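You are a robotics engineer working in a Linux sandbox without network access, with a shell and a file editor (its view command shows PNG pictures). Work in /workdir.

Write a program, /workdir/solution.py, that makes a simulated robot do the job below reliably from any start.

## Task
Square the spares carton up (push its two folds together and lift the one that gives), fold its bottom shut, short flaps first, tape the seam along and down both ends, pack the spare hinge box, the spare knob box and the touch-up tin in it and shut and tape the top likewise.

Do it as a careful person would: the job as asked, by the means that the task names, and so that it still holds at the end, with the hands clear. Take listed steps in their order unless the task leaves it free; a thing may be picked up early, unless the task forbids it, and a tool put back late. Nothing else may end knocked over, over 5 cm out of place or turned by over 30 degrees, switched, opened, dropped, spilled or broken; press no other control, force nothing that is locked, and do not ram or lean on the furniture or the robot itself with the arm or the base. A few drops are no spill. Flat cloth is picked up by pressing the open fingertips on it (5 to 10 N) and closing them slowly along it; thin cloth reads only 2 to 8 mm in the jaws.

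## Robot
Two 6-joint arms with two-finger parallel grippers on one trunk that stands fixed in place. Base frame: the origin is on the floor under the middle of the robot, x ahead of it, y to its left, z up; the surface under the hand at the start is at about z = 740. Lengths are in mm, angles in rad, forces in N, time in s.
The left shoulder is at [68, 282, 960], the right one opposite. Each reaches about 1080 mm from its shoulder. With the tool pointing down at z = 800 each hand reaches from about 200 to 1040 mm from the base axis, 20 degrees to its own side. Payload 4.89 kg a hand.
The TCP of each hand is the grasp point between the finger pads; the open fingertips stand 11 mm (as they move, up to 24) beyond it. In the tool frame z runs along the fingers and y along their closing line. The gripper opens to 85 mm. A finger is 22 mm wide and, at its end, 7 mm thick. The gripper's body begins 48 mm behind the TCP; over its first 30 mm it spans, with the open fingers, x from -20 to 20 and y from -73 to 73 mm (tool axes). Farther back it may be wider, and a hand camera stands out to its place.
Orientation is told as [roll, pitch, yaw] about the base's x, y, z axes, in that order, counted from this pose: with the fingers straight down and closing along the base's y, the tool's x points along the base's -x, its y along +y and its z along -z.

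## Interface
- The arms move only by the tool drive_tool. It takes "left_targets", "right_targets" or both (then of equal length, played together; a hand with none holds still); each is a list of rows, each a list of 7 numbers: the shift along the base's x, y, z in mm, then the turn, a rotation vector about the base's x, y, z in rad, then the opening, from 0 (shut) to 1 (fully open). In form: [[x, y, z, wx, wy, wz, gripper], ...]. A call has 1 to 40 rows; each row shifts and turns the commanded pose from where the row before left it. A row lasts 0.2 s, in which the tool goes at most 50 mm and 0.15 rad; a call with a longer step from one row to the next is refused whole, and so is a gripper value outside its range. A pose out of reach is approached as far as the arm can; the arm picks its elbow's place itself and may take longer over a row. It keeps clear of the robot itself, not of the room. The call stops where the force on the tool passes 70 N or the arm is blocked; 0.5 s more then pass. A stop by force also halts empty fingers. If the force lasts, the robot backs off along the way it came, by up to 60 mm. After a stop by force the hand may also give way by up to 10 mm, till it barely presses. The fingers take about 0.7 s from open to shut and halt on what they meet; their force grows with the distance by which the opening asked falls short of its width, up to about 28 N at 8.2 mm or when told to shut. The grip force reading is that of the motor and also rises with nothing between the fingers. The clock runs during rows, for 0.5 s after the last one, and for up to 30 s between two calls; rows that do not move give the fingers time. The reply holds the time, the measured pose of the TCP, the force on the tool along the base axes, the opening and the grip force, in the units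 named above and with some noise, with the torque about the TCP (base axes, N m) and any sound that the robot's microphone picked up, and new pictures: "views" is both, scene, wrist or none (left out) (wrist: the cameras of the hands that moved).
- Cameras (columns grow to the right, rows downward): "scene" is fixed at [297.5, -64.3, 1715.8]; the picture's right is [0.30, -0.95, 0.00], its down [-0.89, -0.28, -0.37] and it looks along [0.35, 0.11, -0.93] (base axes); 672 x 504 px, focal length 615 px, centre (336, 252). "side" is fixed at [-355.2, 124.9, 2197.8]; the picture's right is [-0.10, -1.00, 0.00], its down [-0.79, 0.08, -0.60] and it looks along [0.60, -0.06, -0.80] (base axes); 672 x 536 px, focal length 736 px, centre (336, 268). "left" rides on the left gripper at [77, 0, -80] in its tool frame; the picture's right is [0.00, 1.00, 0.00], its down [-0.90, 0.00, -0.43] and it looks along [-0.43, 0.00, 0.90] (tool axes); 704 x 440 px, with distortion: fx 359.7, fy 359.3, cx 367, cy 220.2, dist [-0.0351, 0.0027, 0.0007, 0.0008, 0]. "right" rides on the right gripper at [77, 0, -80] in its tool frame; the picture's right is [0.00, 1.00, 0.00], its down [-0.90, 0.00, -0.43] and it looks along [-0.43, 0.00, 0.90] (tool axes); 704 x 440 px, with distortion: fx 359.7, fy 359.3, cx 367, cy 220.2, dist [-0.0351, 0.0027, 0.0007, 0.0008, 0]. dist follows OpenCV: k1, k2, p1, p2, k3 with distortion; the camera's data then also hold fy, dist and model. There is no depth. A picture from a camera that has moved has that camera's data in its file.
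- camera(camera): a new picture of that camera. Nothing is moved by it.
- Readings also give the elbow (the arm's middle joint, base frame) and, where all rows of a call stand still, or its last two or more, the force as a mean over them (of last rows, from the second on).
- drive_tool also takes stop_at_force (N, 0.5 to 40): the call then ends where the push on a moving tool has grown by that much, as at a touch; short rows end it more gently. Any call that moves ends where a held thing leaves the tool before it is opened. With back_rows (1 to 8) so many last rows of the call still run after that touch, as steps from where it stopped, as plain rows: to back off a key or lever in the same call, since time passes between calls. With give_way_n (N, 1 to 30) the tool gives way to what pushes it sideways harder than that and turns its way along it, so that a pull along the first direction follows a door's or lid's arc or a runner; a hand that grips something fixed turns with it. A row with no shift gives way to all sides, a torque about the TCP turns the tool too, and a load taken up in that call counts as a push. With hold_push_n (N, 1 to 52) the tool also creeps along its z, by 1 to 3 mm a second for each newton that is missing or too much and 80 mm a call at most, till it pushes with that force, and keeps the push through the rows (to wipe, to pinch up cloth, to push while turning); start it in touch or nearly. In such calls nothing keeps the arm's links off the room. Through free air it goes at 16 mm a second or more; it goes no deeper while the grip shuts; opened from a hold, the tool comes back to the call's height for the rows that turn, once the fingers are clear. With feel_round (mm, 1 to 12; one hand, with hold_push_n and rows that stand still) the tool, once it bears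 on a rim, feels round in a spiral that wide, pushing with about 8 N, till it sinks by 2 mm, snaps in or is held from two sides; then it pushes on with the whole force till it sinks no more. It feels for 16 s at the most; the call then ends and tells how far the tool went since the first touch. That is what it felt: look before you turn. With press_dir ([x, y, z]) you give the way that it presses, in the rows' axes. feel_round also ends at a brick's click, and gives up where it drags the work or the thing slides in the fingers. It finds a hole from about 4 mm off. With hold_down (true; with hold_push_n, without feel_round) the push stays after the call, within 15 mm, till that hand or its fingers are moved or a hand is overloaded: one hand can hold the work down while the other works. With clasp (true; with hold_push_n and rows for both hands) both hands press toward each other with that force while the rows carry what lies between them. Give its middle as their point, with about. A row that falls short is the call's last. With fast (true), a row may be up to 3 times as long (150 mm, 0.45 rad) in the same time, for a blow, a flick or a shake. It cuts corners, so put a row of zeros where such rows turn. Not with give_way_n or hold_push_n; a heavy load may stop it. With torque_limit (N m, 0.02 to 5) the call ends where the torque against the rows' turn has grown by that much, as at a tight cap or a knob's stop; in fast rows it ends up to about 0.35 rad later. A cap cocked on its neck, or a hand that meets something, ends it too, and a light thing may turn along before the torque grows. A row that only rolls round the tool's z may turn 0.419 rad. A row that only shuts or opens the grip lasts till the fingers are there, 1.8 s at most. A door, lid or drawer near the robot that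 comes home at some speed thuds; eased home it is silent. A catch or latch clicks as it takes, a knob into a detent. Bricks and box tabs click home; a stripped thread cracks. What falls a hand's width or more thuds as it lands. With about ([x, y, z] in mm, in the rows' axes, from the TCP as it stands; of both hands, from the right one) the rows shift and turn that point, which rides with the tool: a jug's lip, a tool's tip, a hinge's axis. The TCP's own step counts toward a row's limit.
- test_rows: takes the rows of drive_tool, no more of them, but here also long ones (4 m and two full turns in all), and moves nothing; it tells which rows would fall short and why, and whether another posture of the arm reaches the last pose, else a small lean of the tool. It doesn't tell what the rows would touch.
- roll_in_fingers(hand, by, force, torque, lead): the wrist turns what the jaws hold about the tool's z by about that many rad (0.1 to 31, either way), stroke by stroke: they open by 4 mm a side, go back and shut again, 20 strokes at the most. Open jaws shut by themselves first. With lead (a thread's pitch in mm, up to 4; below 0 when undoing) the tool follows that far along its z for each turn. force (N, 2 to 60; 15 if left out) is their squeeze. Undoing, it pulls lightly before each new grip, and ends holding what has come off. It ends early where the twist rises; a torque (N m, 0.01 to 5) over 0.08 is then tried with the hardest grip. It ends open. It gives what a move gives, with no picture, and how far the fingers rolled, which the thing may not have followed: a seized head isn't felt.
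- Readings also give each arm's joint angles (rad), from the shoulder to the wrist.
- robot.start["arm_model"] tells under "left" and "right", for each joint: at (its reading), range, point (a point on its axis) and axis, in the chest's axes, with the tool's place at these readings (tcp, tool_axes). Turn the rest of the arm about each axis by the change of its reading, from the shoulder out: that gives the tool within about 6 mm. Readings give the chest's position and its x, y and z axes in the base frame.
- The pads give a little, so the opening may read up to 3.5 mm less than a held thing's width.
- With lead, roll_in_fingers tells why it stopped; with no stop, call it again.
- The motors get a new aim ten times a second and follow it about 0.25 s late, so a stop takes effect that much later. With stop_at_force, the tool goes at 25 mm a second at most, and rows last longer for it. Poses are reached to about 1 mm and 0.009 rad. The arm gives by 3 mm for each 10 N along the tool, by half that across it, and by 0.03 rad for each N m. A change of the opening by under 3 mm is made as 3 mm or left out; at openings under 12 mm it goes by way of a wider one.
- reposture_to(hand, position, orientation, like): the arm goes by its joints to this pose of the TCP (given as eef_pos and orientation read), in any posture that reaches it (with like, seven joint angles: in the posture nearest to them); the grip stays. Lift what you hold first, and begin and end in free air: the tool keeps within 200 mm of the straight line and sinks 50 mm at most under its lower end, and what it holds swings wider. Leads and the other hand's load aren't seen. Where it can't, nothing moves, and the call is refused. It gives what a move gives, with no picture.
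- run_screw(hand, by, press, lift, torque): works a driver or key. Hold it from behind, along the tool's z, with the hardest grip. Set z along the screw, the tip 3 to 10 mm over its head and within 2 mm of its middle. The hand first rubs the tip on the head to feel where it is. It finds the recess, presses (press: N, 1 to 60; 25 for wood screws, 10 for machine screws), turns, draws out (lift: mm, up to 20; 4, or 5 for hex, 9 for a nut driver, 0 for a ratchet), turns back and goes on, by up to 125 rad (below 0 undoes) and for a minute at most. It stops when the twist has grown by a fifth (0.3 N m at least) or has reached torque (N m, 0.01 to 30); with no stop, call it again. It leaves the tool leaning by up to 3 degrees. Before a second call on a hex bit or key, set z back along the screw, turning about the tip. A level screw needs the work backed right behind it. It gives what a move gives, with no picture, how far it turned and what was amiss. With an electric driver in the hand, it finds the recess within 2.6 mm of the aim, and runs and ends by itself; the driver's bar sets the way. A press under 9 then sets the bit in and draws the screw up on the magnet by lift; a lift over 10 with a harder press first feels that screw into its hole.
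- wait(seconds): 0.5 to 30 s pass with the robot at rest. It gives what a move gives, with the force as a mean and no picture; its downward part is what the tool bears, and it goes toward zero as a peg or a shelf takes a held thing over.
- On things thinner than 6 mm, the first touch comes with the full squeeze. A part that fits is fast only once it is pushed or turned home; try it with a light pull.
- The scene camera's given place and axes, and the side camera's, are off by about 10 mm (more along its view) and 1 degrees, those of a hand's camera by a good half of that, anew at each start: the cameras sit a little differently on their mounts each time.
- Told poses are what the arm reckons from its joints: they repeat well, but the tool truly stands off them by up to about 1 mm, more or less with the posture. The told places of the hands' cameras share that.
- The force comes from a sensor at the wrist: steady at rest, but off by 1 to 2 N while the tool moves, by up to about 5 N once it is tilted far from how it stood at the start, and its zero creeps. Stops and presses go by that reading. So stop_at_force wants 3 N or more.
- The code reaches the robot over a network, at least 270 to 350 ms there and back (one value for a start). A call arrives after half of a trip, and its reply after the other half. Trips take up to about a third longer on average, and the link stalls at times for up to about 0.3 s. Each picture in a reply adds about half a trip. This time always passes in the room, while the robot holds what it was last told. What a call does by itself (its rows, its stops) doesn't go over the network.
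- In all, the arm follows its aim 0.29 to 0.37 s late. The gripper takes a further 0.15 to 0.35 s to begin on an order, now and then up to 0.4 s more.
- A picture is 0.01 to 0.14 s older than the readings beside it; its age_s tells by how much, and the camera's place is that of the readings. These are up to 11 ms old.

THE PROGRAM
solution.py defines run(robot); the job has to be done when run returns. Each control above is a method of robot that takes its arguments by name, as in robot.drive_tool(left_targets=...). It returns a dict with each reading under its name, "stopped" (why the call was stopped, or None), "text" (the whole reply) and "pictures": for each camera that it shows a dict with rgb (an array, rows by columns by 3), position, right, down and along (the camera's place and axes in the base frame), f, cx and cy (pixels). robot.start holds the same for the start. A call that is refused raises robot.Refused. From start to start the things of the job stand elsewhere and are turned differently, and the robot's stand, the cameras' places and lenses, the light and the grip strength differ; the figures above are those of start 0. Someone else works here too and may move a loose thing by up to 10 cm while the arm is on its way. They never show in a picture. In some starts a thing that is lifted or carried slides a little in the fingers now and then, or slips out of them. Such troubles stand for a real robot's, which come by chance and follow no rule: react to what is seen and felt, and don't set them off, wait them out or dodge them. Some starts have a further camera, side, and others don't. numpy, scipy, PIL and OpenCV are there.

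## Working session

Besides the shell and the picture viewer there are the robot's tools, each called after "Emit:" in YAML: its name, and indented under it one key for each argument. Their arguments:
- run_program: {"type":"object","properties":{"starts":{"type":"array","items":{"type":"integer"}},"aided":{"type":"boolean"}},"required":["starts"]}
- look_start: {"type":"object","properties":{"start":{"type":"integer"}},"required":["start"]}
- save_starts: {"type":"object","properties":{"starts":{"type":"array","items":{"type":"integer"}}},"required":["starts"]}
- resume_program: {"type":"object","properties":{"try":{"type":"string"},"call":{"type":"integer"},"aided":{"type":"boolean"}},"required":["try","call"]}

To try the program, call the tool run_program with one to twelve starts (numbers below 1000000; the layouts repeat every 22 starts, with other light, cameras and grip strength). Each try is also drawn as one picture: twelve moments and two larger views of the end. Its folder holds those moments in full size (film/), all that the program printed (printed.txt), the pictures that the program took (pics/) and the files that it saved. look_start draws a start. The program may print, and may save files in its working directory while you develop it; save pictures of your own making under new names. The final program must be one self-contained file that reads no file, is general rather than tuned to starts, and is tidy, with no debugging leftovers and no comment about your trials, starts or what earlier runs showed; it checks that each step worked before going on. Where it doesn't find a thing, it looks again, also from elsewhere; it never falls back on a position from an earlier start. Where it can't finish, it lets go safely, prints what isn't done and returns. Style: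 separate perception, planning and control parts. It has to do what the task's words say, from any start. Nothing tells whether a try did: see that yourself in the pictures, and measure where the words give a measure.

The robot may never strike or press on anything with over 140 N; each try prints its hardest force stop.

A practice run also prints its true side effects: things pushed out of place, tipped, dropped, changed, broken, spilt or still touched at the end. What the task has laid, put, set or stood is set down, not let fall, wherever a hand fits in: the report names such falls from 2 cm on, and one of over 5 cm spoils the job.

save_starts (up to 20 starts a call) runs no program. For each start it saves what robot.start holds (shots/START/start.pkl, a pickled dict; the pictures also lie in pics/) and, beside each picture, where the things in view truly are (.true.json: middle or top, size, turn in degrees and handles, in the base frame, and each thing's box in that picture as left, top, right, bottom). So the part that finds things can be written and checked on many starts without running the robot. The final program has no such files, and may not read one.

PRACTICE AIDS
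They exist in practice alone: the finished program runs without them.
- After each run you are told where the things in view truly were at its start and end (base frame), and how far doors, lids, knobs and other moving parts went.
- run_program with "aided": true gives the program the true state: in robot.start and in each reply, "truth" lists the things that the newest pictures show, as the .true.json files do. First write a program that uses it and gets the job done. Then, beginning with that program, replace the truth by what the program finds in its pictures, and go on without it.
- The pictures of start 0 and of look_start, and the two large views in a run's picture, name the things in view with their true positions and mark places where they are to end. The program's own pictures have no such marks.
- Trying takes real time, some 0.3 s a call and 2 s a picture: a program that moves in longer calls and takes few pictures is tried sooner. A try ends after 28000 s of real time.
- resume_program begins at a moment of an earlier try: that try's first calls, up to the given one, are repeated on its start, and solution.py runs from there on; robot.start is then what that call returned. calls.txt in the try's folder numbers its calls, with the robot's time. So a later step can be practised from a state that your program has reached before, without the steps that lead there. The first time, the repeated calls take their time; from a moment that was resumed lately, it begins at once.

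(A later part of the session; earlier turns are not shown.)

```bash
cd /workdir && ls && wc -l src/*.py && for s in 160 169 170; do echo == $s; tail -n 25 runs/049_start$s/out.txt | cut -c1-220; done
```

```text
__pycache__
b.sh
dev
gunpos.json
lib.py
mk.sh
montage.py
pics
runs
shots
solution.py
src
src_ctx4
src_ctx5
src_ctx6
src_ctx7
src_ctx8
start0
v
   237 src/a_geometry.py
   572 src/b_perception.py
   800 src/c_planning.py
   591 src/d_control.py
   560 src/e_job.py
    99 src/x_dev.py
  2859 total
== 160
  close touch-up tin [811.9 397. ] 23 s0.67 err [-1.3 -0.2] 0.0 z21 t0
  grip #356 |l F[-0.9  0.2 -0.2] w51.7 |r F[ 1.   0.2 -1.1] w85.1 
  put True 0.7 #363 |l F[-0.3  0.1 -0.3] w51.7 |r F[ 0.9  0.  -1.1] w85.1 
  packed touch-up tin [631.8  -8.1] -127 s0.50 err [-1.1 -0.5] 0.0 z25 t0
!! Trouble in the step 'pack the touch-up tin': the touch-up tin is not seen at its place in the carton.
  carton UPRIGHT_OPEN #369 [-1.   4.6] -0.6 s0.66 true [ 2.3 83.8 52. ] y0.5 t90 bbf=90 fbf=90 lbf=90 lw=90 rbf=90
  inspect touch-up tin #377 table [258.9 121.2  57.5] up [-0.0, -0.0, 1.0] yaw-101 foot37 s-0.79 err [-43.4 -54.1  32.5] truetilt 0 yaw -156.0
  inspect touch-up tin #385 table [259.1 119.6  57.6] up [-0.0, -0.0, 1.0] yaw-128 foot37 s-0.81 err [-44.4 -55.4  32.6] truetilt 0 yaw -156.0
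  rough touch-up tin #414 table [259.6 120.5  66.2] up [0.33, 0.01, -0.94] yaw-121 foot39 s-0.43 err [-43.4 -55.1  41.2] truetilt 0 yaw -156.0
!! Trouble in the step 'pack the touch-up tin': the touch-up tin was not found.
  carton UPRIGHT_OPEN #416 [ 0.  -5.7] 0.3 s0.65 true [ 2.7 89.4 52. ] y0.2 t90 bbf=90 fbf=90 lbf=90 lw=90 rbf=90
  inspect touch-up tin #425 table [259.2 121.7  58.1] up [-0.0, -0.0, 1.0] yaw-79 foot37 s-0.79 err [-42.9 -54.   33.1] truetilt 0 yaw -156.0
  inspect touch-up tin #433 table [259.5 117.9  62.4] up [0.22, 0.01, -0.98] yaw-129 foot37 s-0.74 err [-45.4 -56.9  37.4] truetilt 0 yaw -156.0
  rough touch-up tin #462 table [259.5 122.6  57.3] up [-0.0, 0.0, 1.0] yaw-110 foot36 s-0.68 err [-42.1 -53.5  32.3] truetilt 0 yaw -156.0
!! Trouble in the step 'pack the touch-up tin': the touch-up tin was not found.
  carton UPRIGHT_OPEN #464 [-0.1 -0.2] -0.0 s0.64 true [ 2.8 89.7 52. ] y0.2 t90 bbf=90 fbf=90 lbf=90 lw=90 rbf=90
  inspect touch-up tin #473 table [259.1 121.   58.5] up [0.0, -0.0, 1.0] yaw-50 foot38 s-0.79 err [-43.4 -54.4  33.5] truetilt 0 yaw -156.0
  inspect touch-up tin #481 table [259.2 119.4  57.7] up [-0.0, -0.0, 1.0] yaw-121 foot37 s-0.80 err [-44.4 -55.6  32.7] truetilt 0 yaw -156.0
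  rough touch-up tin #510 table [259.3 121.9  65.6] up [0.31, 0.01, -0.95] yaw-122 foot38 s-0.43 err [-42.6 -54.   40.6] truetilt 0 yaw -156.0
!! Trouble in the step 'pack the touch-up tin': the touch-up tin was not found.
  carton UPRIGHT_OPEN #512 [-0.4  5.6] -0.3 s0.65 true [ 2.7 84.1 52. ] y0.5 t90 bbf=90 fbf=90 lbf=90 lw=90 rbf=90
  inspect touch-up tin #521 table [259.1 121.2  57.9] up [-0.0, 0.0, 1.0] yaw-86 foot37 s-0.79 err [-43.3 -54.2  32.9] truetilt 0 yaw -156.0
  inspect touch-up tin #529 table [259.4 119.3  58.2] up [0.0, 0.0, 1.0] yaw-113 foot37 s-0.79 err [-44.4 -55.8  33.2] truetilt 0 yaw -156.0
  rough touch-up tin #558 table [259.5 121.1  66. ] up [0.31, 0.01, -0.95] yaw-120 foot39 s-0.43 err [-43.1 -54.6  41. ] truetilt 0 yaw -156.0
!! Trouble in the step 'pack the touch-up tin': the touch-up tin was not found.
== 169
  packed touch-up tin [618.8  16. ] -127 s0.55 err [ 0.9 -1.9] 0.0 z25 t0
!! Trouble in the step 'pack the touch-up tin': the touch-up tin is not seen at its place in the carton.
  carton UPRIGHT_OPEN #453 [-2.8 -2.8] 0.5 s0.64 true [ 3.  87.7 52. ] y-1.5 t90 bbf=90 fbf=90 lbf=90 lw=89 rbf=90
  inspect touch-up tin #461 table [189.6  93.8  57.7] up [-0.0, 0.0, 1.0] yaw-122 foot37 s-0.79 err [-61.5 -85.   32.7] truetilt 0 yaw 37.0
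  inspect touch-up tin #469 table [190.4  91.1  57.6] up [0.0, -0.0, 1.0] yaw-117 foot37 s-0.80 err [-62.8 -87.4  32.6] truetilt 0 yaw 37.0
  rough touch-up tin #499 table [797.7 244.2  38. ] up [0.56, 0.0, 0.83] yaw154 foot7 s0.64 err [ 475.8 -407.3   13. ] truetilt 0 yaw 37.0
  inspect touch-up tin #502 table [678.5  59.5 124.6] up [0.78, 0.01, -0.62] yaw-95 foot93 s0.00 err [ 261.  -454.2   99.6] truetilt 0 yaw 37.0
!! Trouble in the step 'pack the touch-up tin': the touch-up tin was not found.
  carton UPRIGHT_OPEN #505 [-0.5  4.7] -1.7 s0.62 true [ 1.  83.1 52. ] y0.2 t90 bbf=90 fbf=90 lbf=90 lw=89 rbf=90
  inspect touch-up tin #513 table [189.8  92.8  57.5] up [0.0, 0.0, 1.0] yaw-108 foot36 s-0.80 err [-62.  -85.9  32.5] truetilt 0 yaw 37.0
  inspect touch-up tin #521 table [189.9  91.7  57.6] up [-0.0, 0.0, 1.0] yaw-119 foot37 s-0.80 err [-62.7 -86.7  32.6] truetilt 0 yaw 37.0
  rough touch-up tin #551 table [797.2 243.7  38.6] up [0.55, 0.0, 0.84] yaw154 foot8 s0.62 err [ 475.  -407.3   13.6] truetilt 0 yaw 37.0
  inspect touch-up tin #554 table [790.4  13.   63.1] up [0.82, 0.01, -0.58] yaw-86 foot32 s0.00 err [ 307.5 -566.    38.1] truetilt 0 yaw 37.0
!! Trouble in the step 'pack the touch-up tin': the touch-up tin was not found.
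  carton UPRIGHT_OPEN #557 [ 0.8 -3.8] 2.0 s0.64 true [ 3.2 86.8 52. ] y-1.7 t90 bbf=90 fbf=90 lbf=90 lw=89 rbf=90
  inspect touch-up tin #565 table [189.6  94.2  57.6] up [-0.0, 0.0, 1.0] yaw-123 foot37 s-0.79 err [-61.2 -84.7  32.6] truetilt 0 yaw 37.0
  inspect touch-up tin #573 table [190.   90.6  57.7] up [-0.0, 0.0, 1.0] yaw-119 foot37 s-0.79 err [-63.4 -87.6  32.7] truetilt 0 yaw 37.0
  rough touch-up tin #603 table [795.  244.3  37.7] up [0.58, 0.0, 0.82] yaw155 foot7 s0.63 err [ 473.9 -405.4   12.7] truetilt 0 yaw 37.0
  inspect touch-up tin #606 table [673.   66.4 129. ] up [0.78, 0.01, -0.62] yaw-95 foot98 s0.00 err [ 261.9 -445.4  104. ] truetilt 0 yaw 37.0
!! Trouble in the step 'pack the touch-up tin': the touch-up tin was not found.
  carton UPRIGHT_OPEN #609 [-0.7  3.5] -1.9 s0.63 true [ 1.1 83.4 52. ] y0.2 t90 bbf=90 fbf=90 lbf=90 lw=89 rbf=90
  inspect touch-up tin #617 table [189.8  93.7  57.8] up [-0.0, 0.0, 1.0] yaw-114 foot37 s-0.80 err [-61.4 -85.3  32.8] truetilt 0 yaw 37.0
  inspect touch-up tin #625 table [190.   92.   57.7] up [-0.0, -0.0, 1.0] yaw-122 foot37 s-0.80 err [-62.4 -86.6  32.7] truetilt 0 yaw 37.0
  rough touch-up tin #655 table [546.6 368.5  31.2] up [0.82, -0.0, -0.57] yaw18 foot0 s-0.66 err [ 385.4 -142.1    6.2] truetilt 0 yaw 37.0
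!! Trouble in the step 'pack the touch-up tin': the touch-up tin was not found.
== 170
  close touch-up tin [901.2 358.6] 136 s0.74 err [ 1.1 -1.4] 0.0 z21 t0
  grip #358 |l F[0.9 1.  0.2] w51.5 |r F[ 0.   0.3 -1.5] w85.1 
  put True 0.1 #365 |l F[-0.6  0.3 -0.1] w51.5 |r F[ 0.2  0.1 -1.5] w85.1 
  packed touch-up tin [616. -60.] -126 s0.47 err [ 0.2 -2. ] 0.0 z25 t0
!! Trouble in the step 'pack the touch-up tin': the touch-up tin is not seen at its place in the carton.
  carton UPRIGHT_OPEN #371 [2.7 3.9] 0.7 s0.82 true [-1.7 84.4 52. ] y-1.2 t90 bbf=90 fbf=90 lbf=90 lw=89 rbf=90
  inspect touch-up tin #379 table [194.2  95.8  57.2] up [0.0, -0.0, 1.0] yaw-107 foot36 s-0.75 err [-51.6 -80.9  32.2] truetilt 0 yaw 85.0
  inspect touch-up tin #387 table [194.2  91.7  62.3] up [0.21, 0.01, -0.98] yaw-129 foot37 s-0.70 err [-54.4 -83.8  37.3] truetilt 0 yaw 85.0
  rough touch-up tin #417 table [508.7 466.5 129. ] up [0.9, 0.01, 0.44] yaw36 foot98 s-0.84 err [432.2 -32.7 104. ] truetilt 0 yaw 85.0
!! Trouble in the step 'pack the touch-up tin': the touch-up tin was not found.
  carton UPRIGHT_OPEN #419 [-0.4 -0.3] 0.0 s0.82 true [-1.2 84.7 52. ] y-1.2 t90 bbf=90 fbf=90 lbf=90 lw=89 rbf=90
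  inspect touch-up tin #428 table [195.   93.   57.2] up [-0.0, -0.0, -1.0] yaw-80 foot36 s-0.75 err [-53.  -83.5  32.2] truetilt 0 yaw 85.0
  inspect touch-up tin #436 table [195.3  91.5  57.6] up [-0.0, 0.0, 1.0] yaw-121 foot37 s-0.81 err [-53.7 -84.7  32.6] truetilt 0 yaw 85.0
  rough touch-up tin #466 table [505.9 466.4 128.8] up [0.9, 0.01, 0.44] yaw37 foot98 s-0.85 err [430.1 -30.8 103.8] truetilt 0 yaw 85.0
!! Trouble in the step 'pack the touch-up tin': the touch-up tin was not found.
  carton UPRIGHT_OPEN #468 [-1.4 -1.6] 0.6 s0.73 true [ 1.1 86.3 52. ] y-1.9 t90 bbf=90 fbf=90 lbf=90 lw=89 rbf=90
  inspect touch-up tin #477 table [194.5  96.8  57.1] up [0.0, 0.0, -1.0] yaw-73 foot36 s-0.72 err [-50.7 -80.4  32.1] truetilt 0 yaw 85.0
  inspect touch-up tin #485 table [194.4  92.8  57.7] up [-0.0, 0.0, 1.0] yaw-119 foot37 s-0.81 err [-53.5 -83.2  32.7] truetilt 0 yaw 85.0
  rough touch-up tin #515 table [508.8 459.1 130.9] up [0.87, -0.0, -0.49] yaw20 foot100 s0.00 err [427.1 -38.1 105.9] truetilt 0 yaw 85.0
!! Trouble in the step 'pack the touch-up tin': the touch-up tin was not found.
  carton UPRIGHT_OPEN #517 [1.5 1.6] -0.6 s0.82 true [-1.3 84.7 52. ] y-1.2 t90 bbf=90 fbf=90 lbf=90 lw=89 rbf=90
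  inspect touch-up tin #526 table [194.2  95.   57.4] up [0.0, -0.0, 1.0] yaw-102 foot36 s-0.77 err [-52.1 -81.5  32.4] truetilt 0 yaw 85.0
  inspect touch-up tin #534 table [195.   91.8  57.5] up [0.0, 0.0, 1.0] yaw-121 foot37 s-0.82 err [-53.8 -84.3  32.5] truetilt 0 yaw 85.0
  rough touch-up tin #564 table [557.4 410.6  31.1] up [0.83, -0.0, -0.56] yaw20 foot0 s-0.64 err [ 428.4 -106.7    6.1] truetilt 0 yaw 85.0
!! Trouble in the step 'pack the touch-up tin': the touch-up tin was not found.
```

```bash
cd /workdir && cat src/b_perception.py
```

```text
# ======================================================================================
# Perception: cameras
# ======================================================================================

def _warmth(r, b):
    return (r - b) / (r + b + 20)


def _redness(r, g, b):
    return np.minimum(r + b - 2 * g, r - b) / (r + g + b + 30)


def _blueness(r, g, b):
    return (b - np.maximum(r, g)) / (r + g + b + 30)


def _greenness(r, g, b):
    return (g - np.maximum(r, b)) / (r + g + b + 30)


def _verdict(measure, no, yes):
    """-1 where a measure says no, 1 where it says yes, and a ramp between."""
    return np.clip(2 * (measure - no) / (yes - no) - 1, -1, 1)


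def _table_tint(r, g, b):
    """Likeness to the grey that most of the picture's middle greys have."""
    grey = (np.abs(_warmth(r, b)) < 0.12) & (g > 85) & (g < 200)
    light, warmth = np.log(g + 10), _warmth(r, b)
    off = np.hypot((light - np.median(light[grey])) / 0.3, (warmth - np.median(warmth[grey])) / 0.1)
    return -2 * np.clip(off - 0.5, 0, 1)


def _print_paint(r, g, b):
    """Likeness to a label or a lid: without colour, and bright or full of fine contrast."""
    light = np.log(g + 15)
    detail = cv2.GaussianBlur(np.abs(cv2.GaussianBlur(light, (0, 0), 0.8) - cv2.GaussianBlur(light, (0, 0), 3)), (0, 0), 2)
    colour = np.maximum(np.abs(_warmth(r, b)), 2 * _greenness(r, g, b))
    lively = np.maximum(_verdict(detail, 0.015, 0.06), _verdict(g, 175, 215))
    return np.minimum(_verdict(colour, 0.28, 0.14), np.maximum(lively, -0.4))


TINTS = {
    "table": _table_tint,
    "warm": lambda r, g, b: _warmth(r, b),
    "amber": lambda r, g, b: _warmth(r, b) + np.log((r + 4) / (g + 4)),
    "white": lambda r, g, b: 4 * np.log(np.minimum(np.minimum(r, g), b) + 15),
    "card": lambda r, g, b: 7 * np.clip(_warmth(r, b), 0.04, 0.32),
    "red": lambda r, g, b: 9 * np.clip(_redness(r, g, b), 0.03, 0.25),
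    "blue": lambda r, g, b: 11 * np.clip(_blueness(r, g, b), 0.03, 0.21),
    "green": lambda r, g, b: 11 * np.clip(_greenness(r, g, b), 0.01, 0.19),
    "red paint": lambda r, g, b: _verdict(_redness(r, g, b), 0.04, 0.18),
    "red stripe": lambda r, g, b: _verdict(_redness(r, g, b), 0.0, 0.13),
    "blue paint": lambda r, g, b: _verdict(_blueness(r, g, b), 0.04, 0.12),
    "green paint": lambda r, g, b: _verdict(_greenness(r, g, b), 0.02, 0.08),
    "tape": lambda r, g, b: 0.4 * _verdict(_warmth(r, b), 0.25, 0.6),
    "print": _print_paint,
}


@functools.lru_cache(maxsize=44)
def tint_image(view, name, blur):
    if blur:
        return cv2.GaussianBlur(tint_image(view, name, 0), (0, 0), blur)
    return TINTS[name](*cv2.split(view.rgb.astype(np.float32)))


class View:
    """A picture, and the camera's place as told and then corrected by its mounting error."""

    def __init__(self, camera, picture, error=np.zeros(6)):
        self.camera, self.picture = camera, picture
        self.rgb = np.asarray(picture["rgb"])
        told = Rotation.from_matrix(np.column_stack([picture["right"], picture["down"], picture["along"]])).as_matrix()
        self.position = np.array(picture["position"], float) + told @ error[:3]
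        self.R = told @ Rotation.from_rotvec(error[3:]).as_matrix()
        self.K = np.array([[picture["f"], 0, picture["cx"]], [0, picture.get("fy", picture["f"]), picture["cy"]], [0, 0, 1]])
        self.dist = np.array(picture.get("dist", np.zeros(5)), float)

    def tint(self, name, blur=0.7):
        """How much each pixel has of a colour; at a clear edge it steps by 1 to 2."""
        return tint_image(self, name, round(blur, 1))

    def directions(self, pixels):
        """Where these pixels look, in the camera's own axes."""
        flat = cv2.undistortPoints(np.asarray(pixels, float).reshape(-1, 1, 2), self.K, self.dist).reshape(-1, 2)
        rays = np.column_stack([flat, np.ones(len(flat))])
        return rays / np.linalg.norm(rays, axis=1, keepdims=True)

    def sees(self, points):
        return np.isfinite(self.sample(self.tint("warm"), points[None])[0])

    def sample(self, image, points):
        """The image's values at a table of points in the room; NaN outside it and where the fingers are."""
        local = (points - self.position).astype(np.float32) @ self.R.astype(np.float32)
        depth = np.maximum(local[..., 2], 1.0)
        x, y = np.clip(local[..., 0] / depth, -2, 2), np.clip(local[..., 1] / depth, -2, 2)
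        (k1, k2, p1, p2, k3), r2 = self.dist.astype(np.float32), x * x + y * y
        stretch = 1 + r2 * (k1 + r2 * (k2 + r2 * k3))
        u = self.K[0, 0] * (x * stretch + 2 * p1 * x * y + p2 * (r2 + 2 * x * x)) + self.K[0, 2]
        v = self.K[1, 1] * (y * stretch + 2 * p2 * x * y + p1 * (r2 + 2 * y * y)) + self.K[1, 2]
        if self.camera in HANDS:
            u[(y > 0.08) & (np.abs(x) > 0.29)] = -9
        return cv2.remap(image, u.astype(np.float32), v.astype(np.float32), cv2.INTER_LINEAR,
                         borderValue=(math.nan,) * 4)


def matched_rays(views):
    """Pairs of rays that see the same spot: (index of a view, its rays, index of another, its rays)."""
    sift, matcher, spots = cv2.SIFT_create(1500), cv2.BFMatcher(), []
    for view in views:
        points, looks = sift.detectAndCompute(cv2.cvtColor(view.rgb, cv2.COLOR_RGB2GRAY), None)
        spots.append((view.directions([point.pt for point in points]), looks) if len(points) > 1 else None)
    for i, j in itertools.combinations([k for k, found in enumerate(spots) if found], 2):
        good = [best for best, second in matcher.knnMatch(spots[i][1], spots[j][1], k=2)
                if best.distance < 0.8 * second.distance]
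        a, b = spots[i][0][[m.queryIdx for m in good]], spots[j][0][[m.trainIdx for m in good]]
        miss, distance = ray_miss(views[i], a, views[j], b)
        keep = (np.abs(miss) < 0.06) & (distance > 180)
        if keep.sum() >= 8:
            yield i, a[keep], j, b[keep]


def ray_miss(view_a, a, view_b, b):
    """By what angle pairs of rays miss each other, and how far from the nearer camera they come closest."""
    a, b, base = a @ view_a.R.T, b @ view_b.R.T, view_b.position - view_a.position
    normal = np.cross(a, b)
    area = (normal * normal).sum(axis=1) + 1e-9
    distances = [(np.cross(base, ray) * normal).sum(axis=1) / area for ray in (b, a)]
    return normal @ base / np.sqrt(area) / np.hypot(*distances), np.minimum(*distances)


def mounting_errors(views):
    """How each hand's camera sits off its told place: the correction under which its rays meet."""
    pairs, scale = list(matched_rays(views)), np.tile([5.0, 5.0, 5.0, 0.01, 0.01, 0.01], 2)

    def misses(values):
        errors = dict(zip(HANDS, (values * scale).reshape(2, 6)))
        fixed = [View(view.camera, view.picture, errors[view.camera]) for view in views]
        return np.concatenate([ray_miss(fixed[i], a, fixed[j], b)[0] / 0.001 for i, a, j, b in pairs] + [values * 0.5])

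    values = np.zeros(12)
    for tolerance in (8.0, 3.0, 1.0):
        values = least_squares(misses, values, loss="cauchy", f_scale=tolerance).x
    for hand in HANDS:
        if sum(len(a) for i, a, j, _ in pairs if views[i].camera == views[j].camera == hand) < 100:
            raise Trouble(f"the {hand} hand's camera sees too little to be calibrated")
    return dict(zip(HANDS, (values * scale).reshape(2, 6)))


class Eyes:
    """Takes pictures, and knows how the hands' cameras sit on their mounts."""

    def __init__(self, robot):
        self.robot, self.errors = robot, {}
        self.fixed_cameras = [camera for camera in ("scene", "side") if camera in robot.start["pictures"]]

    def view(self, camera):
        picture = self.robot.camera(camera=camera)["pictures"][camera]
        return View(camera, picture, self.errors.get(camera, np.zeros(6)))

    def calibrate(self, views):
        """Learns the mounting errors from these views and returns them corrected."""
        self.errors = mounting_errors(views)
        return [View(view.camera, view.picture, self.errors[view.camera]) for view in views]


# ======================================================================================
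# Perception: finding things by their outlines
# ======================================================================================

class Edge(NamedTuple):
    """Points along an edge in a thing's own frame, and the ways from them in which a tint falls off."""
    tint: str
    points: np.ndarray
    outward: np.ndarray


class Shape(NamedTuple):
    """A thing's edges, how coarsely it can be searched for, and the score from which it counts as seen."""
    edges: list
    grain: float
    enough: float

    def seen_from(self, view, site):
        return self.edges

    def lifted(self, height):
        return self._replace(edges=[edge._replace(points=edge.points + Z * height) for edge in self.edges])


CARTON_SEEN = 0.4  # the score from which the opened carton counts as seen


class Solid(NamedTuple):
    """A shape of card panels (four corners each), whose outline depends on where it is seen from."""
    panels: np.ndarray
    grain: float = 9.0

    def hides(self, eye, points):
        """Whether the lines of sight to these points meet a panel."""
        corner, a, b = (self.panels[:, 0], self.panels[:, 1] - self.panels[:, 0], self.panels[:, 3] - self.panels[:, 0])
        normal, rays = np.cross(a, b), points - eye
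        share = ((corner - eye) * normal).sum(axis=1) / (rays @ normal.T + 1e-9)
        spots, inside = eye + rays[:, None] * share[..., None] - corner, True
        for side in (a, b):
            length = np.linalg.norm(side, axis=1)
            inside &= np.abs((spots * side).sum(axis=2) / length - length / 2) < length / 2 + 2
        return inside.any(axis=1)

    def seen_from(self, view, site):
        eye, points, outward = site.local(view.position), [], []
        for panel in self.panels:
            for a, b in zip(panel, np.roll(panel, 1, axis=0)):
                across = unit(np.cross(b - a, a - eye))
                edge = line("card", a, b, across * np.sign(across @ (a - panel.mean(axis=0))),
                            round(np.linalg.norm(b - a) / 16))
                points.append(edge.points)
                outward.append(edge.outward)
        points, outward = np.vstack(points), np.vstack(outward)
        keep = ~self.hides(eye, points + 4 * outward) & self.hides(eye, points - 4 * outward)
        keep &= view.sees(site.world(points))
        return [Edge("card", points[keep], outward[keep])] if keep.any() else []


def line(tint, a, b, outward, count):
    points = np.linspace(a, b, 2 * count + 1)[1::2]
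    return Edge(tint, points, np.tile(np.asarray(outward, float), (count, 1)))


def joined(*edges):
    return Edge(edges[0].tint, np.vstack([e.points for e in edges]), np.vstack([e.outward for e in edges]))


def rectangle(tint, low, high, z, counts):
    (x0, y0), (x1, y1) = low, high
    return joined(line(tint, (x0, y0, z), (x1, y0, z), -Y, counts[0]), line(tint, (x0, y1, z), (x1, y1, z), Y, counts[0]),
                  line(tint, (x0, y0, z), (x0, y1, z), -X, counts[1]), line(tint, (x1, y0, z), (x1, y1, z), X, counts[1]))


def circle(tint, middle, radius, count, sign=1):
    angles = np.arange(count) * 2 * math.pi / count
    outward = np.column_stack([np.cos(angles), np.sin(angles), np.zeros(count)])
    return Edge(tint, middle + outward * radius, outward * sign)


def box_shape(item, band_tint):
    """The label on a box's top: a coloured band along one side, the rest white."""
    a, b, band = item.length / 2, item.width / 2, item.width * 0.24
    return Shape([rectangle("white", (-a, -b), (a, band), item.height, (9, 7)),
                  rectangle(band_tint, (-a, band), (a, b), item.height, (9, 1))], 5.0, 0.5)


def lid_shape(item):
    """The dark groove round a tin's lid."""
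    top = Z * item.height
    return Shape([joined(circle("white", top, 22.0, 24, -1), circle("white", top, 19.0, 24))], 1.5, 0.55)


TABLE_SHAPE = Shape([joined(*(edge for along, out in ((X, -Y), (Y, -X)) for edge in (
    line("table", along * 20, along * 200, out, 16), line("table", along * 20, along * 650, out, 24),
    line("table", along * -15, along * -130, -out, 16))))], 10.0, 0.25)  # the edges must end at the corner
LEAFLET_SHAPE = Shape([joined(line("white", LEAFLET * (-1, -1, 0), LEAFLET * (1, -1, 0), -Y, 24),
                              *(line("white", LEAFLET * (side, -1, 0), LEAFLET * (side, 0, 1), X * side, 16)
                                for side in (-1, 1)))], 8.0, 0.25)
SHAPES = {
    HINGE_BOX: box_shape(HINGE_BOX, "blue"),
    KNOB_BOX: box_shape(KNOB_BOX, "green"),
    TIN: lid_shape(TIN),
    GUN: Shape([joined(circle("red", ROLL + Z * 54, 36.5, 24),
                       rectangle("red", (-152.5, -27.5), (-23, -5.5), 42, (14, 4)))], 7.0, 0.55),
    CARTON: Shape([joined(*(edge for side in (-1, 1) for edge in (
        line("card", (-117, side * 55, 7), (-117, side * HALF_OPEN, 7), -X, 12),
        line("card", (291, side * 55, 9), (291, side * HALF_OPEN, 9), X, 12),
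        line("card", (-117, side * HALF_OPEN, 5), (48, side * HALF_OPEN, 5), Y * side, 10),
        line("card", (54, side * HALF_OPEN, 14), (291, side * HALF_OPEN, 14), Y * side, 14))))], 12.0, 0.4),
}
FAINT = 0.75  # a sighting with this share of the needed score is worth a closer look
SWINGS = {HINGE_BOX: math.pi, KNOB_BOX: math.pi, TIN: 0.0, GUN: math.pi, CARTON: rad(70)}  # of the yaws to try


def pixel_size(view, edge, place):
    middle = np.array([place[0], place[1], TABLE_Z + edge.points[:, 2].mean()])
    return float(np.linalg.norm(middle - view.position)) / view.K[0, 0]


def outline_scores(sights, places, spread, gain=1.0):
    """How well pairs of a view and an edge bear out each place (x, y, yaw): 1 if all of the edges show.

    Each edge point is judged by the tint at this distance to either side of it.
    """
    if len(places) > 4000:
        return np.concatenate([outline_scores(sights, part, spread, gain)
                               for part in np.array_split(places, len(places) // 2000)])
    x, y, yaw = places.T[:, :, None].astype(np.float32)
    c, s = np.cos(yaw), np.sin(yaw)

    def tints(view, edge, side):
        a, b, z = (edge.points + edge.outward * side * spread).T.astype(np.float32)
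        points = np.stack([x + c * a - s * b, y + s * a + c * b, np.broadcast_to(TABLE_Z + z, (len(x), len(z)))], axis=-1)
        blur = max(0.7, 0.35 * spread / pixel_size(view, edge, places.mean(axis=0)))
        return view.sample(view.tint(edge.tint, blur), points)

    steps = np.hstack([tints(view, edge, -1) - tints(view, edge, 1) for view, edge in sights])
    return np.nan_to_num(np.tanh(gain * steps)).mean(axis=1)


class Sighting(NamedTuple):
    site: Site
    score: float


def locate(views, shape, near, reach, swing):
    """The best place for a shape within reach (along e1, along e2) and swing (of yaw) of a site."""
    sights = [(view, edge) for view in views for edge in shape.seen_from(view, near)]
    if not sights:
        return Sighting(near, 0.0)
    size = max(np.linalg.norm(edge.points[:, :2], axis=1).max() for _, edge in sights)

    def grid(extents, step):
        ranges = [np.linspace(-extent, extent, 2 * math.ceil(extent * scale / step) + 1)
                  for extent, scale in zip(extents, (1, 1, size))]
        return np.array(np.meshgrid(*ranges)).reshape(3, -1).T

    places = grid((*np.broadcast_to(reach, 2), swing), 1.4 * shape.grain)
    places = places @ near.R.T + (*near.origin[:2], near.yaw)
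    scores, found = outline_scores(sights, places, shape.grain), []
    for _ in range(6):
        place = places[np.argmax(scores)]
        scores[np.linalg.norm((places - place) * (1, 1, size), axis=1) < 3 * shape.grain] = -1
        finest = min(shape.grain, max(1.0, 1.5 * min(pixel_size(*sight, place) for sight in sights)))
        for step in shape.grain * 0.6 ** np.arange(1, math.log(0.15 * finest / shape.grain, 0.6) + 1):
            nearby = place + grid((2 * step, 2 * step, 2 * step / size * (swing > 0)), step * 1.01)
            place = nearby[np.argmax(outline_scores(sights, nearby, max(finest, 1.3 * step), 0.4))]
        found.append((outline_scores(sights, place[None], min(shape.grain, 2 * finest))[0], tuple(place)))
    score, place = max(found)
    return Sighting(Site(place[:2], wrap(place[2])), float(score))


def search(view, thing, table):
    """The best place for a thing anywhere on the part of the table that a view from above shows."""
    sight = view.R[:, 2]
    middle = Site(view.position + sight * (TABLE_Z - view.position[2]) / sight[2], table.yaw)
    return locate([view], SHAPES[thing], middle, 300, SWINGS[thing])


def locate_carton(views, forms, near):
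    """The one of these forms that the views bear out best, and its sighting."""
    found = []
    for form in forms:
        shape = Solid(carton_panels(form))
        site = locate(views, shape, near, 120, rad(25)).site
        found.append((form, locate(views, shape, site, 1, 0.01)))
    return max(found, key=lambda entry: entry[1].score)


def bare_stretches(views, site, middle):
    """The names of the parts of the seam that show no tape: it is deeper in colour than card, or gleams white."""
    top, end, bare = middle + HALF_SHUT, LENGTH / 2 + BOARD, []
    parts = {"the right end": ((end, 0, top - 10), (end, 0, top - 48), X, 8),
             "the top": ((end - 5, 0, top), (5 - end, 0, top), Z, 24),
             "the left end": ((-end, 0, top - 10), (-end, 0, top - 48), -X, 8)}
    for name, part in parts.items():
        edge, depths = line("amber", *part), []
        for view in views:
            if (site.local(view.position) - edge.points[0]) @ edge.outward[0] > 0:
                points = site.world(edge.points[:, None] + np.outer([-12, -7, 7, 12, -42, -36, 36, 42], Y))
                amber = view.sample(view.tint(edge.tint), points)
                depths.append(np.abs(amber[:, :4] - amber[:, 4:].mean(axis=1, keepdims=True)).mean(axis=1))
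        trace_tape(name, depths)
        depth = np.nan_to_num(depths or [[0.0]]).max(axis=0)
        if depth.min() < 0.08 or np.median(depth) < 0.17:
            bare.append(name)
    return bare


# ======================================================================================
# Perception: finding things in any pose by their colours
# ======================================================================================

class Patch(NamedTuple):
    """Evenly spread points on the part of a thing that has one tint, and their normals, from the thing's middle."""
    tint: str
    points: np.ndarray
    normals: np.ndarray


def _spread(low, high, step):
    return np.linspace(low, high, 2 * max(1, round((high - low) / step)) + 1)[1::2]


def cuboid_skin(low, high, step):
    """Points on a cuboid's faces, each followed by its normal."""
    rows = []
    for axis, (bound, sign) in itertools.product(range(3), ((low, -1), (high, 1))):
        ranges = [[bound[k]] if k == axis else _spread(low[k], high[k], step) for k in range(3)]
        rows += [(*point, *np.eye(3)[axis] * sign) for point in itertools.product(*ranges)]
    return np.array(rows)


def cylinder_skin(middle, radius, height, step):
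    """Points on an upright cylinder's wall and ends, each followed by its normal."""
    def ring(r):
        return [turn(Z, angle) @ X for angle in _spread(0, 2 * math.pi, step / r)]

    rows = [(*(middle + out * radius + Z * z), *out) for out in ring(radius) for z in _spread(-height / 2, height / 2, step)]
    rows += [(*(middle + out * r + up * height / 2), *up) for r in _spread(0, radius, step) for out in ring(r) for up in (Z, -Z)]
    return np.array(rows)


def patch(tint, skin):
    skin = np.random.default_rng(0).permutation(skin).astype(np.float32)
    return Patch(tint, skin[:, :3], skin[:, 3:])


def box_body(item, paint):
    """A coloured box with a label on most of its top and of one long side."""
    half = np.array([item.length, item.width, item.height]) / 2
    skin = cuboid_skin(-half, half, 6.7)
    _, y, z, _, normal_y, normal_z = skin.T
    label = ((normal_z > 0) & (y < half[1] / 2)) | ((normal_y < 0) & (z < half[2] / 2))
    return [patch(paint, skin[~label]), patch("print", skin[label])]


def tin_body(item):
    """A bright tin with a red band under its lid and a red line at its foot."""
    def stripe(middle, height, step):
        skin = cylinder_skin(Z * middle, item.width / 2 - 0.7, height, step)
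        return patch("red stripe", skin[skin[:, 5] == 0])

    skin = cylinder_skin(0 * Z, item.width / 2 - 0.5, item.height, 4.2)
    plain = (skin[:, 5] != 0) | (np.abs(skin[:, 2] + 4) < 10)
    return [stripe(12.7, 7.0, 2.3), stripe(-18.0, 2.0, 4.0), patch("print", skin[plain])]


def gun_body():
    """The red handle and hub, and the tape on the roll and the roller; a plate hides part of the underside."""
    roll = cylinder_skin(ROLL, ROLL_RADIUS, 50, 7.5)
    roll = roll[(roll[:, 5] > -0.5) | (roll[:, 1] > ROLL[1] + 8)]
    hub = np.linalg.norm(roll[:, :2] - ROLL[:2], axis=1) < 37
    handle = cuboid_skin((-152.5, -28, -13), (-18, -5, 13), 7.5)
    roller = cylinder_skin(ROLLER, ROLLER_RADIUS, 50, 7.5)
    return [patch("red paint", np.vstack([handle[handle[:, 3] < 0.5], roll[hub]])),
            patch("tape", np.vstack([roll[~hub], roller[roller[:, 3:5].sum(axis=1) > 0.5]]))]


BODIES = {HINGE_BOX: box_body(HINGE_BOX, "blue paint"), KNOB_BOX: box_body(KNOB_BOX, "green paint"),
          TIN: tin_body(TIN), GUN: gun_body()}  # the first patch has the colour that gives the thing away
SKINS = {thing: np.vstack([part.points for part in body]) for thing, body in BODIES.items()}
SKINS[GUN] = np.vstack([SKINS[GUN], [(0, -30, -29), (40, 15, -29), (140, -50, -29)]]).astype(np.float32)  # its plate
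BODY_SEEN = 0.2  # the score from which a body counts as seen


def under_middle(thing, R):
    """How far a thing reaches down from its middle in one orientation, or in each of several."""
    return -(R[..., 2, :] @ SKINS[thing].T).min(axis=-1)


def foot_height(thing, pose):
    return float(pose.p[2] - under_middle(thing, pose.R) - TABLE_Z)


def settled(thing, pose):
    """An item's pose made square with the table, if it is nearly so."""
    if thing is GUN:
        return pose
    R = axes(pose.R[:, 2], Z + 0.01 * X) if thing is TIN else pose.R
    nearest = np.argmax(np.abs(R[2]))
    axis = R[:, nearest] * np.sign(R[2, nearest])
    if angle_between(axis, Z) < rad(12):
        R = turn_onto(axis, Z) @ R
    return Pose(np.array([*pose.p[:2], TABLE_Z + foot_height(thing, pose) + under_middle(thing, R)]), R)


class BodyFit:
    """Finds the pose in which a thing best covers its colours in some views; blocks may hide parts of it."""

    def __init__(self, thing, views, blocks):
        self.thing, self.views, self.random = thing, views, np.random.default_rng(0)
        self.rays, self.depths = [], []
        for view in views:
            rows, columns = view.rgb.shape[:2]
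            rays = view.directions(np.dstack(np.meshgrid(np.arange(0, columns, 2), np.arange(0, rows, 2)))) @ view.R.T
            depths = np.min([np.full(len(rays), 5000), *(block.depths(view.position, rays) for block in blocks)], axis=0)
            self.rays.append(rays)
            self.depths.append(cv2.resize(depths.reshape(rows // 2, -1).astype(np.float32), (columns, rows)))

    def evidence(self, p, R, blur, thinning=1):
        """For each pose and patch, how much of what the views show agrees with it, and how much they show."""
        sums = np.zeros((2, len(p), len(BODIES[self.thing])))
        turns = R.transpose(0, 2, 1).astype(np.float32)
        for k, (tint, points, normals) in enumerate(BODIES[self.thing]):
            points, normals = p[:, None].astype(np.float32) + points[::thinning] @ turns, normals[::thinning] @ turns
            for view, depths in zip(self.views, self.depths):
                sight = view.position.astype(np.float32) - points
                distance = np.sqrt(np.einsum("ijk,ijk->ij", sight, sight))
                verdict, free = np.moveaxis(np.nan_to_num(view.sample(np.dstack([view.tint(tint, blur), depths]), points)), 2, 0)
                weight = np.maximum(np.einsum("ijk,ijk->ij", normals, sight) / distance, 0) * (distance < free + 8)
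                sums[:, :, k] += (weight * verdict).sum(axis=1), weight.sum(axis=1)
        return sums

    def seeds(self, near, reach, count=6000):
        """Random poses that put some point of the thing's telltale colour on a pixel of that colour."""
        tint, points, _ = BODIES[self.thing][0]
        eyes, rays = [], []
        for view, all_rays in zip(self.views, self.rays):
            lit = (view.tint(tint)[::2, ::2].ravel() > 0) & (all_rays[:, 2] < -0.3)
            lit &= np.linalg.norm(np.cross(near - view.position, all_rays), axis=1) < reach
            eyes += [view.position] * lit.sum()
            rays += list(all_rays[lit])
        if not rays:
            return None
        pick = self.random.integers(len(rays), size=count)
        eyes, rays = np.array(eyes)[pick], np.array(rays)[pick]
        R = Rotation.random(count, self.random).as_matrix()
        R[::4] = Rotation.from_rotvec(np.outer(self.random.uniform(0, 2 * math.pi, len(R[::4])), Z)).as_matrix()
        feet = self.random.uniform(0, 190, count) * self.random.choice([0, 0, 0, 0.5, 1], count)
        offsets = np.einsum("ijk,ik->ij", R, points[self.random.integers(len(points), size=count)])
        heights = TABLE_Z + feet + under_middle(self.thing, R) + offsets[:, 2]
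        p = eyes + rays * ((heights - eyes[:, 2]) / rays[:, 2])[:, None] - offsets
        within = np.linalg.norm(p - near, axis=1) < reach
        return (p[within], R[within]) if within.any() else None

    def improve(self, p, R, step, thinning):
        """Moves each pose toward the best of some random ones about a step away."""
        levers = np.sqrt(SKINS[self.thing].var(axis=0).sum() - SKINS[self.thing].var(axis=0))

        def stepped(steps):
            turns = Rotation.from_rotvec((steps[..., 3:] / levers).reshape(-1, 3)).as_matrix()
            new_R = np.repeat(R, steps.shape[1], axis=0) @ turns
            new_p = (p[:, None] + steps[..., :3]).reshape(-1, 3)
            new_p[:, 2] = np.maximum(new_p[:, 2], TABLE_Z + under_middle(self.thing, new_R))
            return new_p, new_R

        steps = self.random.normal(0, step, (len(p), 24, 6))
        steps = np.concatenate([steps, -steps], axis=1)
        agreement = self.evidence(*stepped(steps), max(1.5, step * 0.6), thinning)[0].sum(axis=1).reshape(len(p), -1)
        best = np.argsort(-agreement, axis=1)[:, :8, None]
        return stepped(np.take_along_axis(steps, best, axis=1).mean(axis=1, keepdims=True))

    def find(self, near, reach):
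        """The best pose within reach of a point, and its score."""
        seeds = self.seeds(near, reach)
        if seeds is None:
            return Pose(near, np.eye(3)), 0.0
        p, R = seeds
        for keep, step, thinning, rounds in ((60, 9, 6, 6), (20, 6, 4, 8), (8, 3.5, 2, 12), (3, 2, 1, 16), (1, 1, 1, 16)):
            best = np.argsort(-self.evidence(p, R, max(1.5, step * 0.6), thinning)[0].sum(axis=1))[:keep]
            p, R = p[best], R[best]
            for _ in range(rounds):
                p, R = self.improve(p, R, step, thinning)
        agreed, shown = self.evidence(p, R, 1.0)[:, 0]
        score = min(agreed.sum() / (shown.sum() + 30), agreed[0] / (shown[0] + 5))
        return settled(self.thing, Pose(p[0], R[0])), float(score)


def roller_shift(view, hand, grip):
    """How far the tape gun's roller has moved by sliding and swinging in a hand that took it with this grip.

    It is told by the outline of the roll's hub; the result is infinite if that is not near its place.
    """
    def pose(slide, swing):
        return hand.then(Pose(0 * X, turn(Y, rad(swing)))).then(grip.inverse()).then(Pose(X * slide, np.eye(3)))

    hub = circle("red", ROLL + Z * 25, 36.5, 36)
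    poses = [pose(*amounts) for amounts in itertools.product(np.arange(-12.0, 25.0), np.arange(-10.0, 10.1, 0.5))]
    inside, outside = (view.sample(view.tint(hub.tint, 2.0), np.array([p + points @ R.T for p, R, _ in poses]))
                       for points in (hub.points - 2 * hub.outward, hub.points + 2 * hub.outward))
    scores = np.nan_to_num(np.tanh(0.6 * (inside - outside))).mean(axis=1)
    now, before = poses[scores.argmax()], pose(0, 0)
    trace_hand((np.array(list(itertools.product(np.arange(-12.0, 25.0), np.arange(-10.0, 10.1, 0.5))))[scores.argmax()], round(scores.max(), 2)), hand)
    return float(np.linalg.norm(now.p - before.p + (now.R - before.R) @ ROLLER)) if scores.max() > 0.3 else math.inf
```

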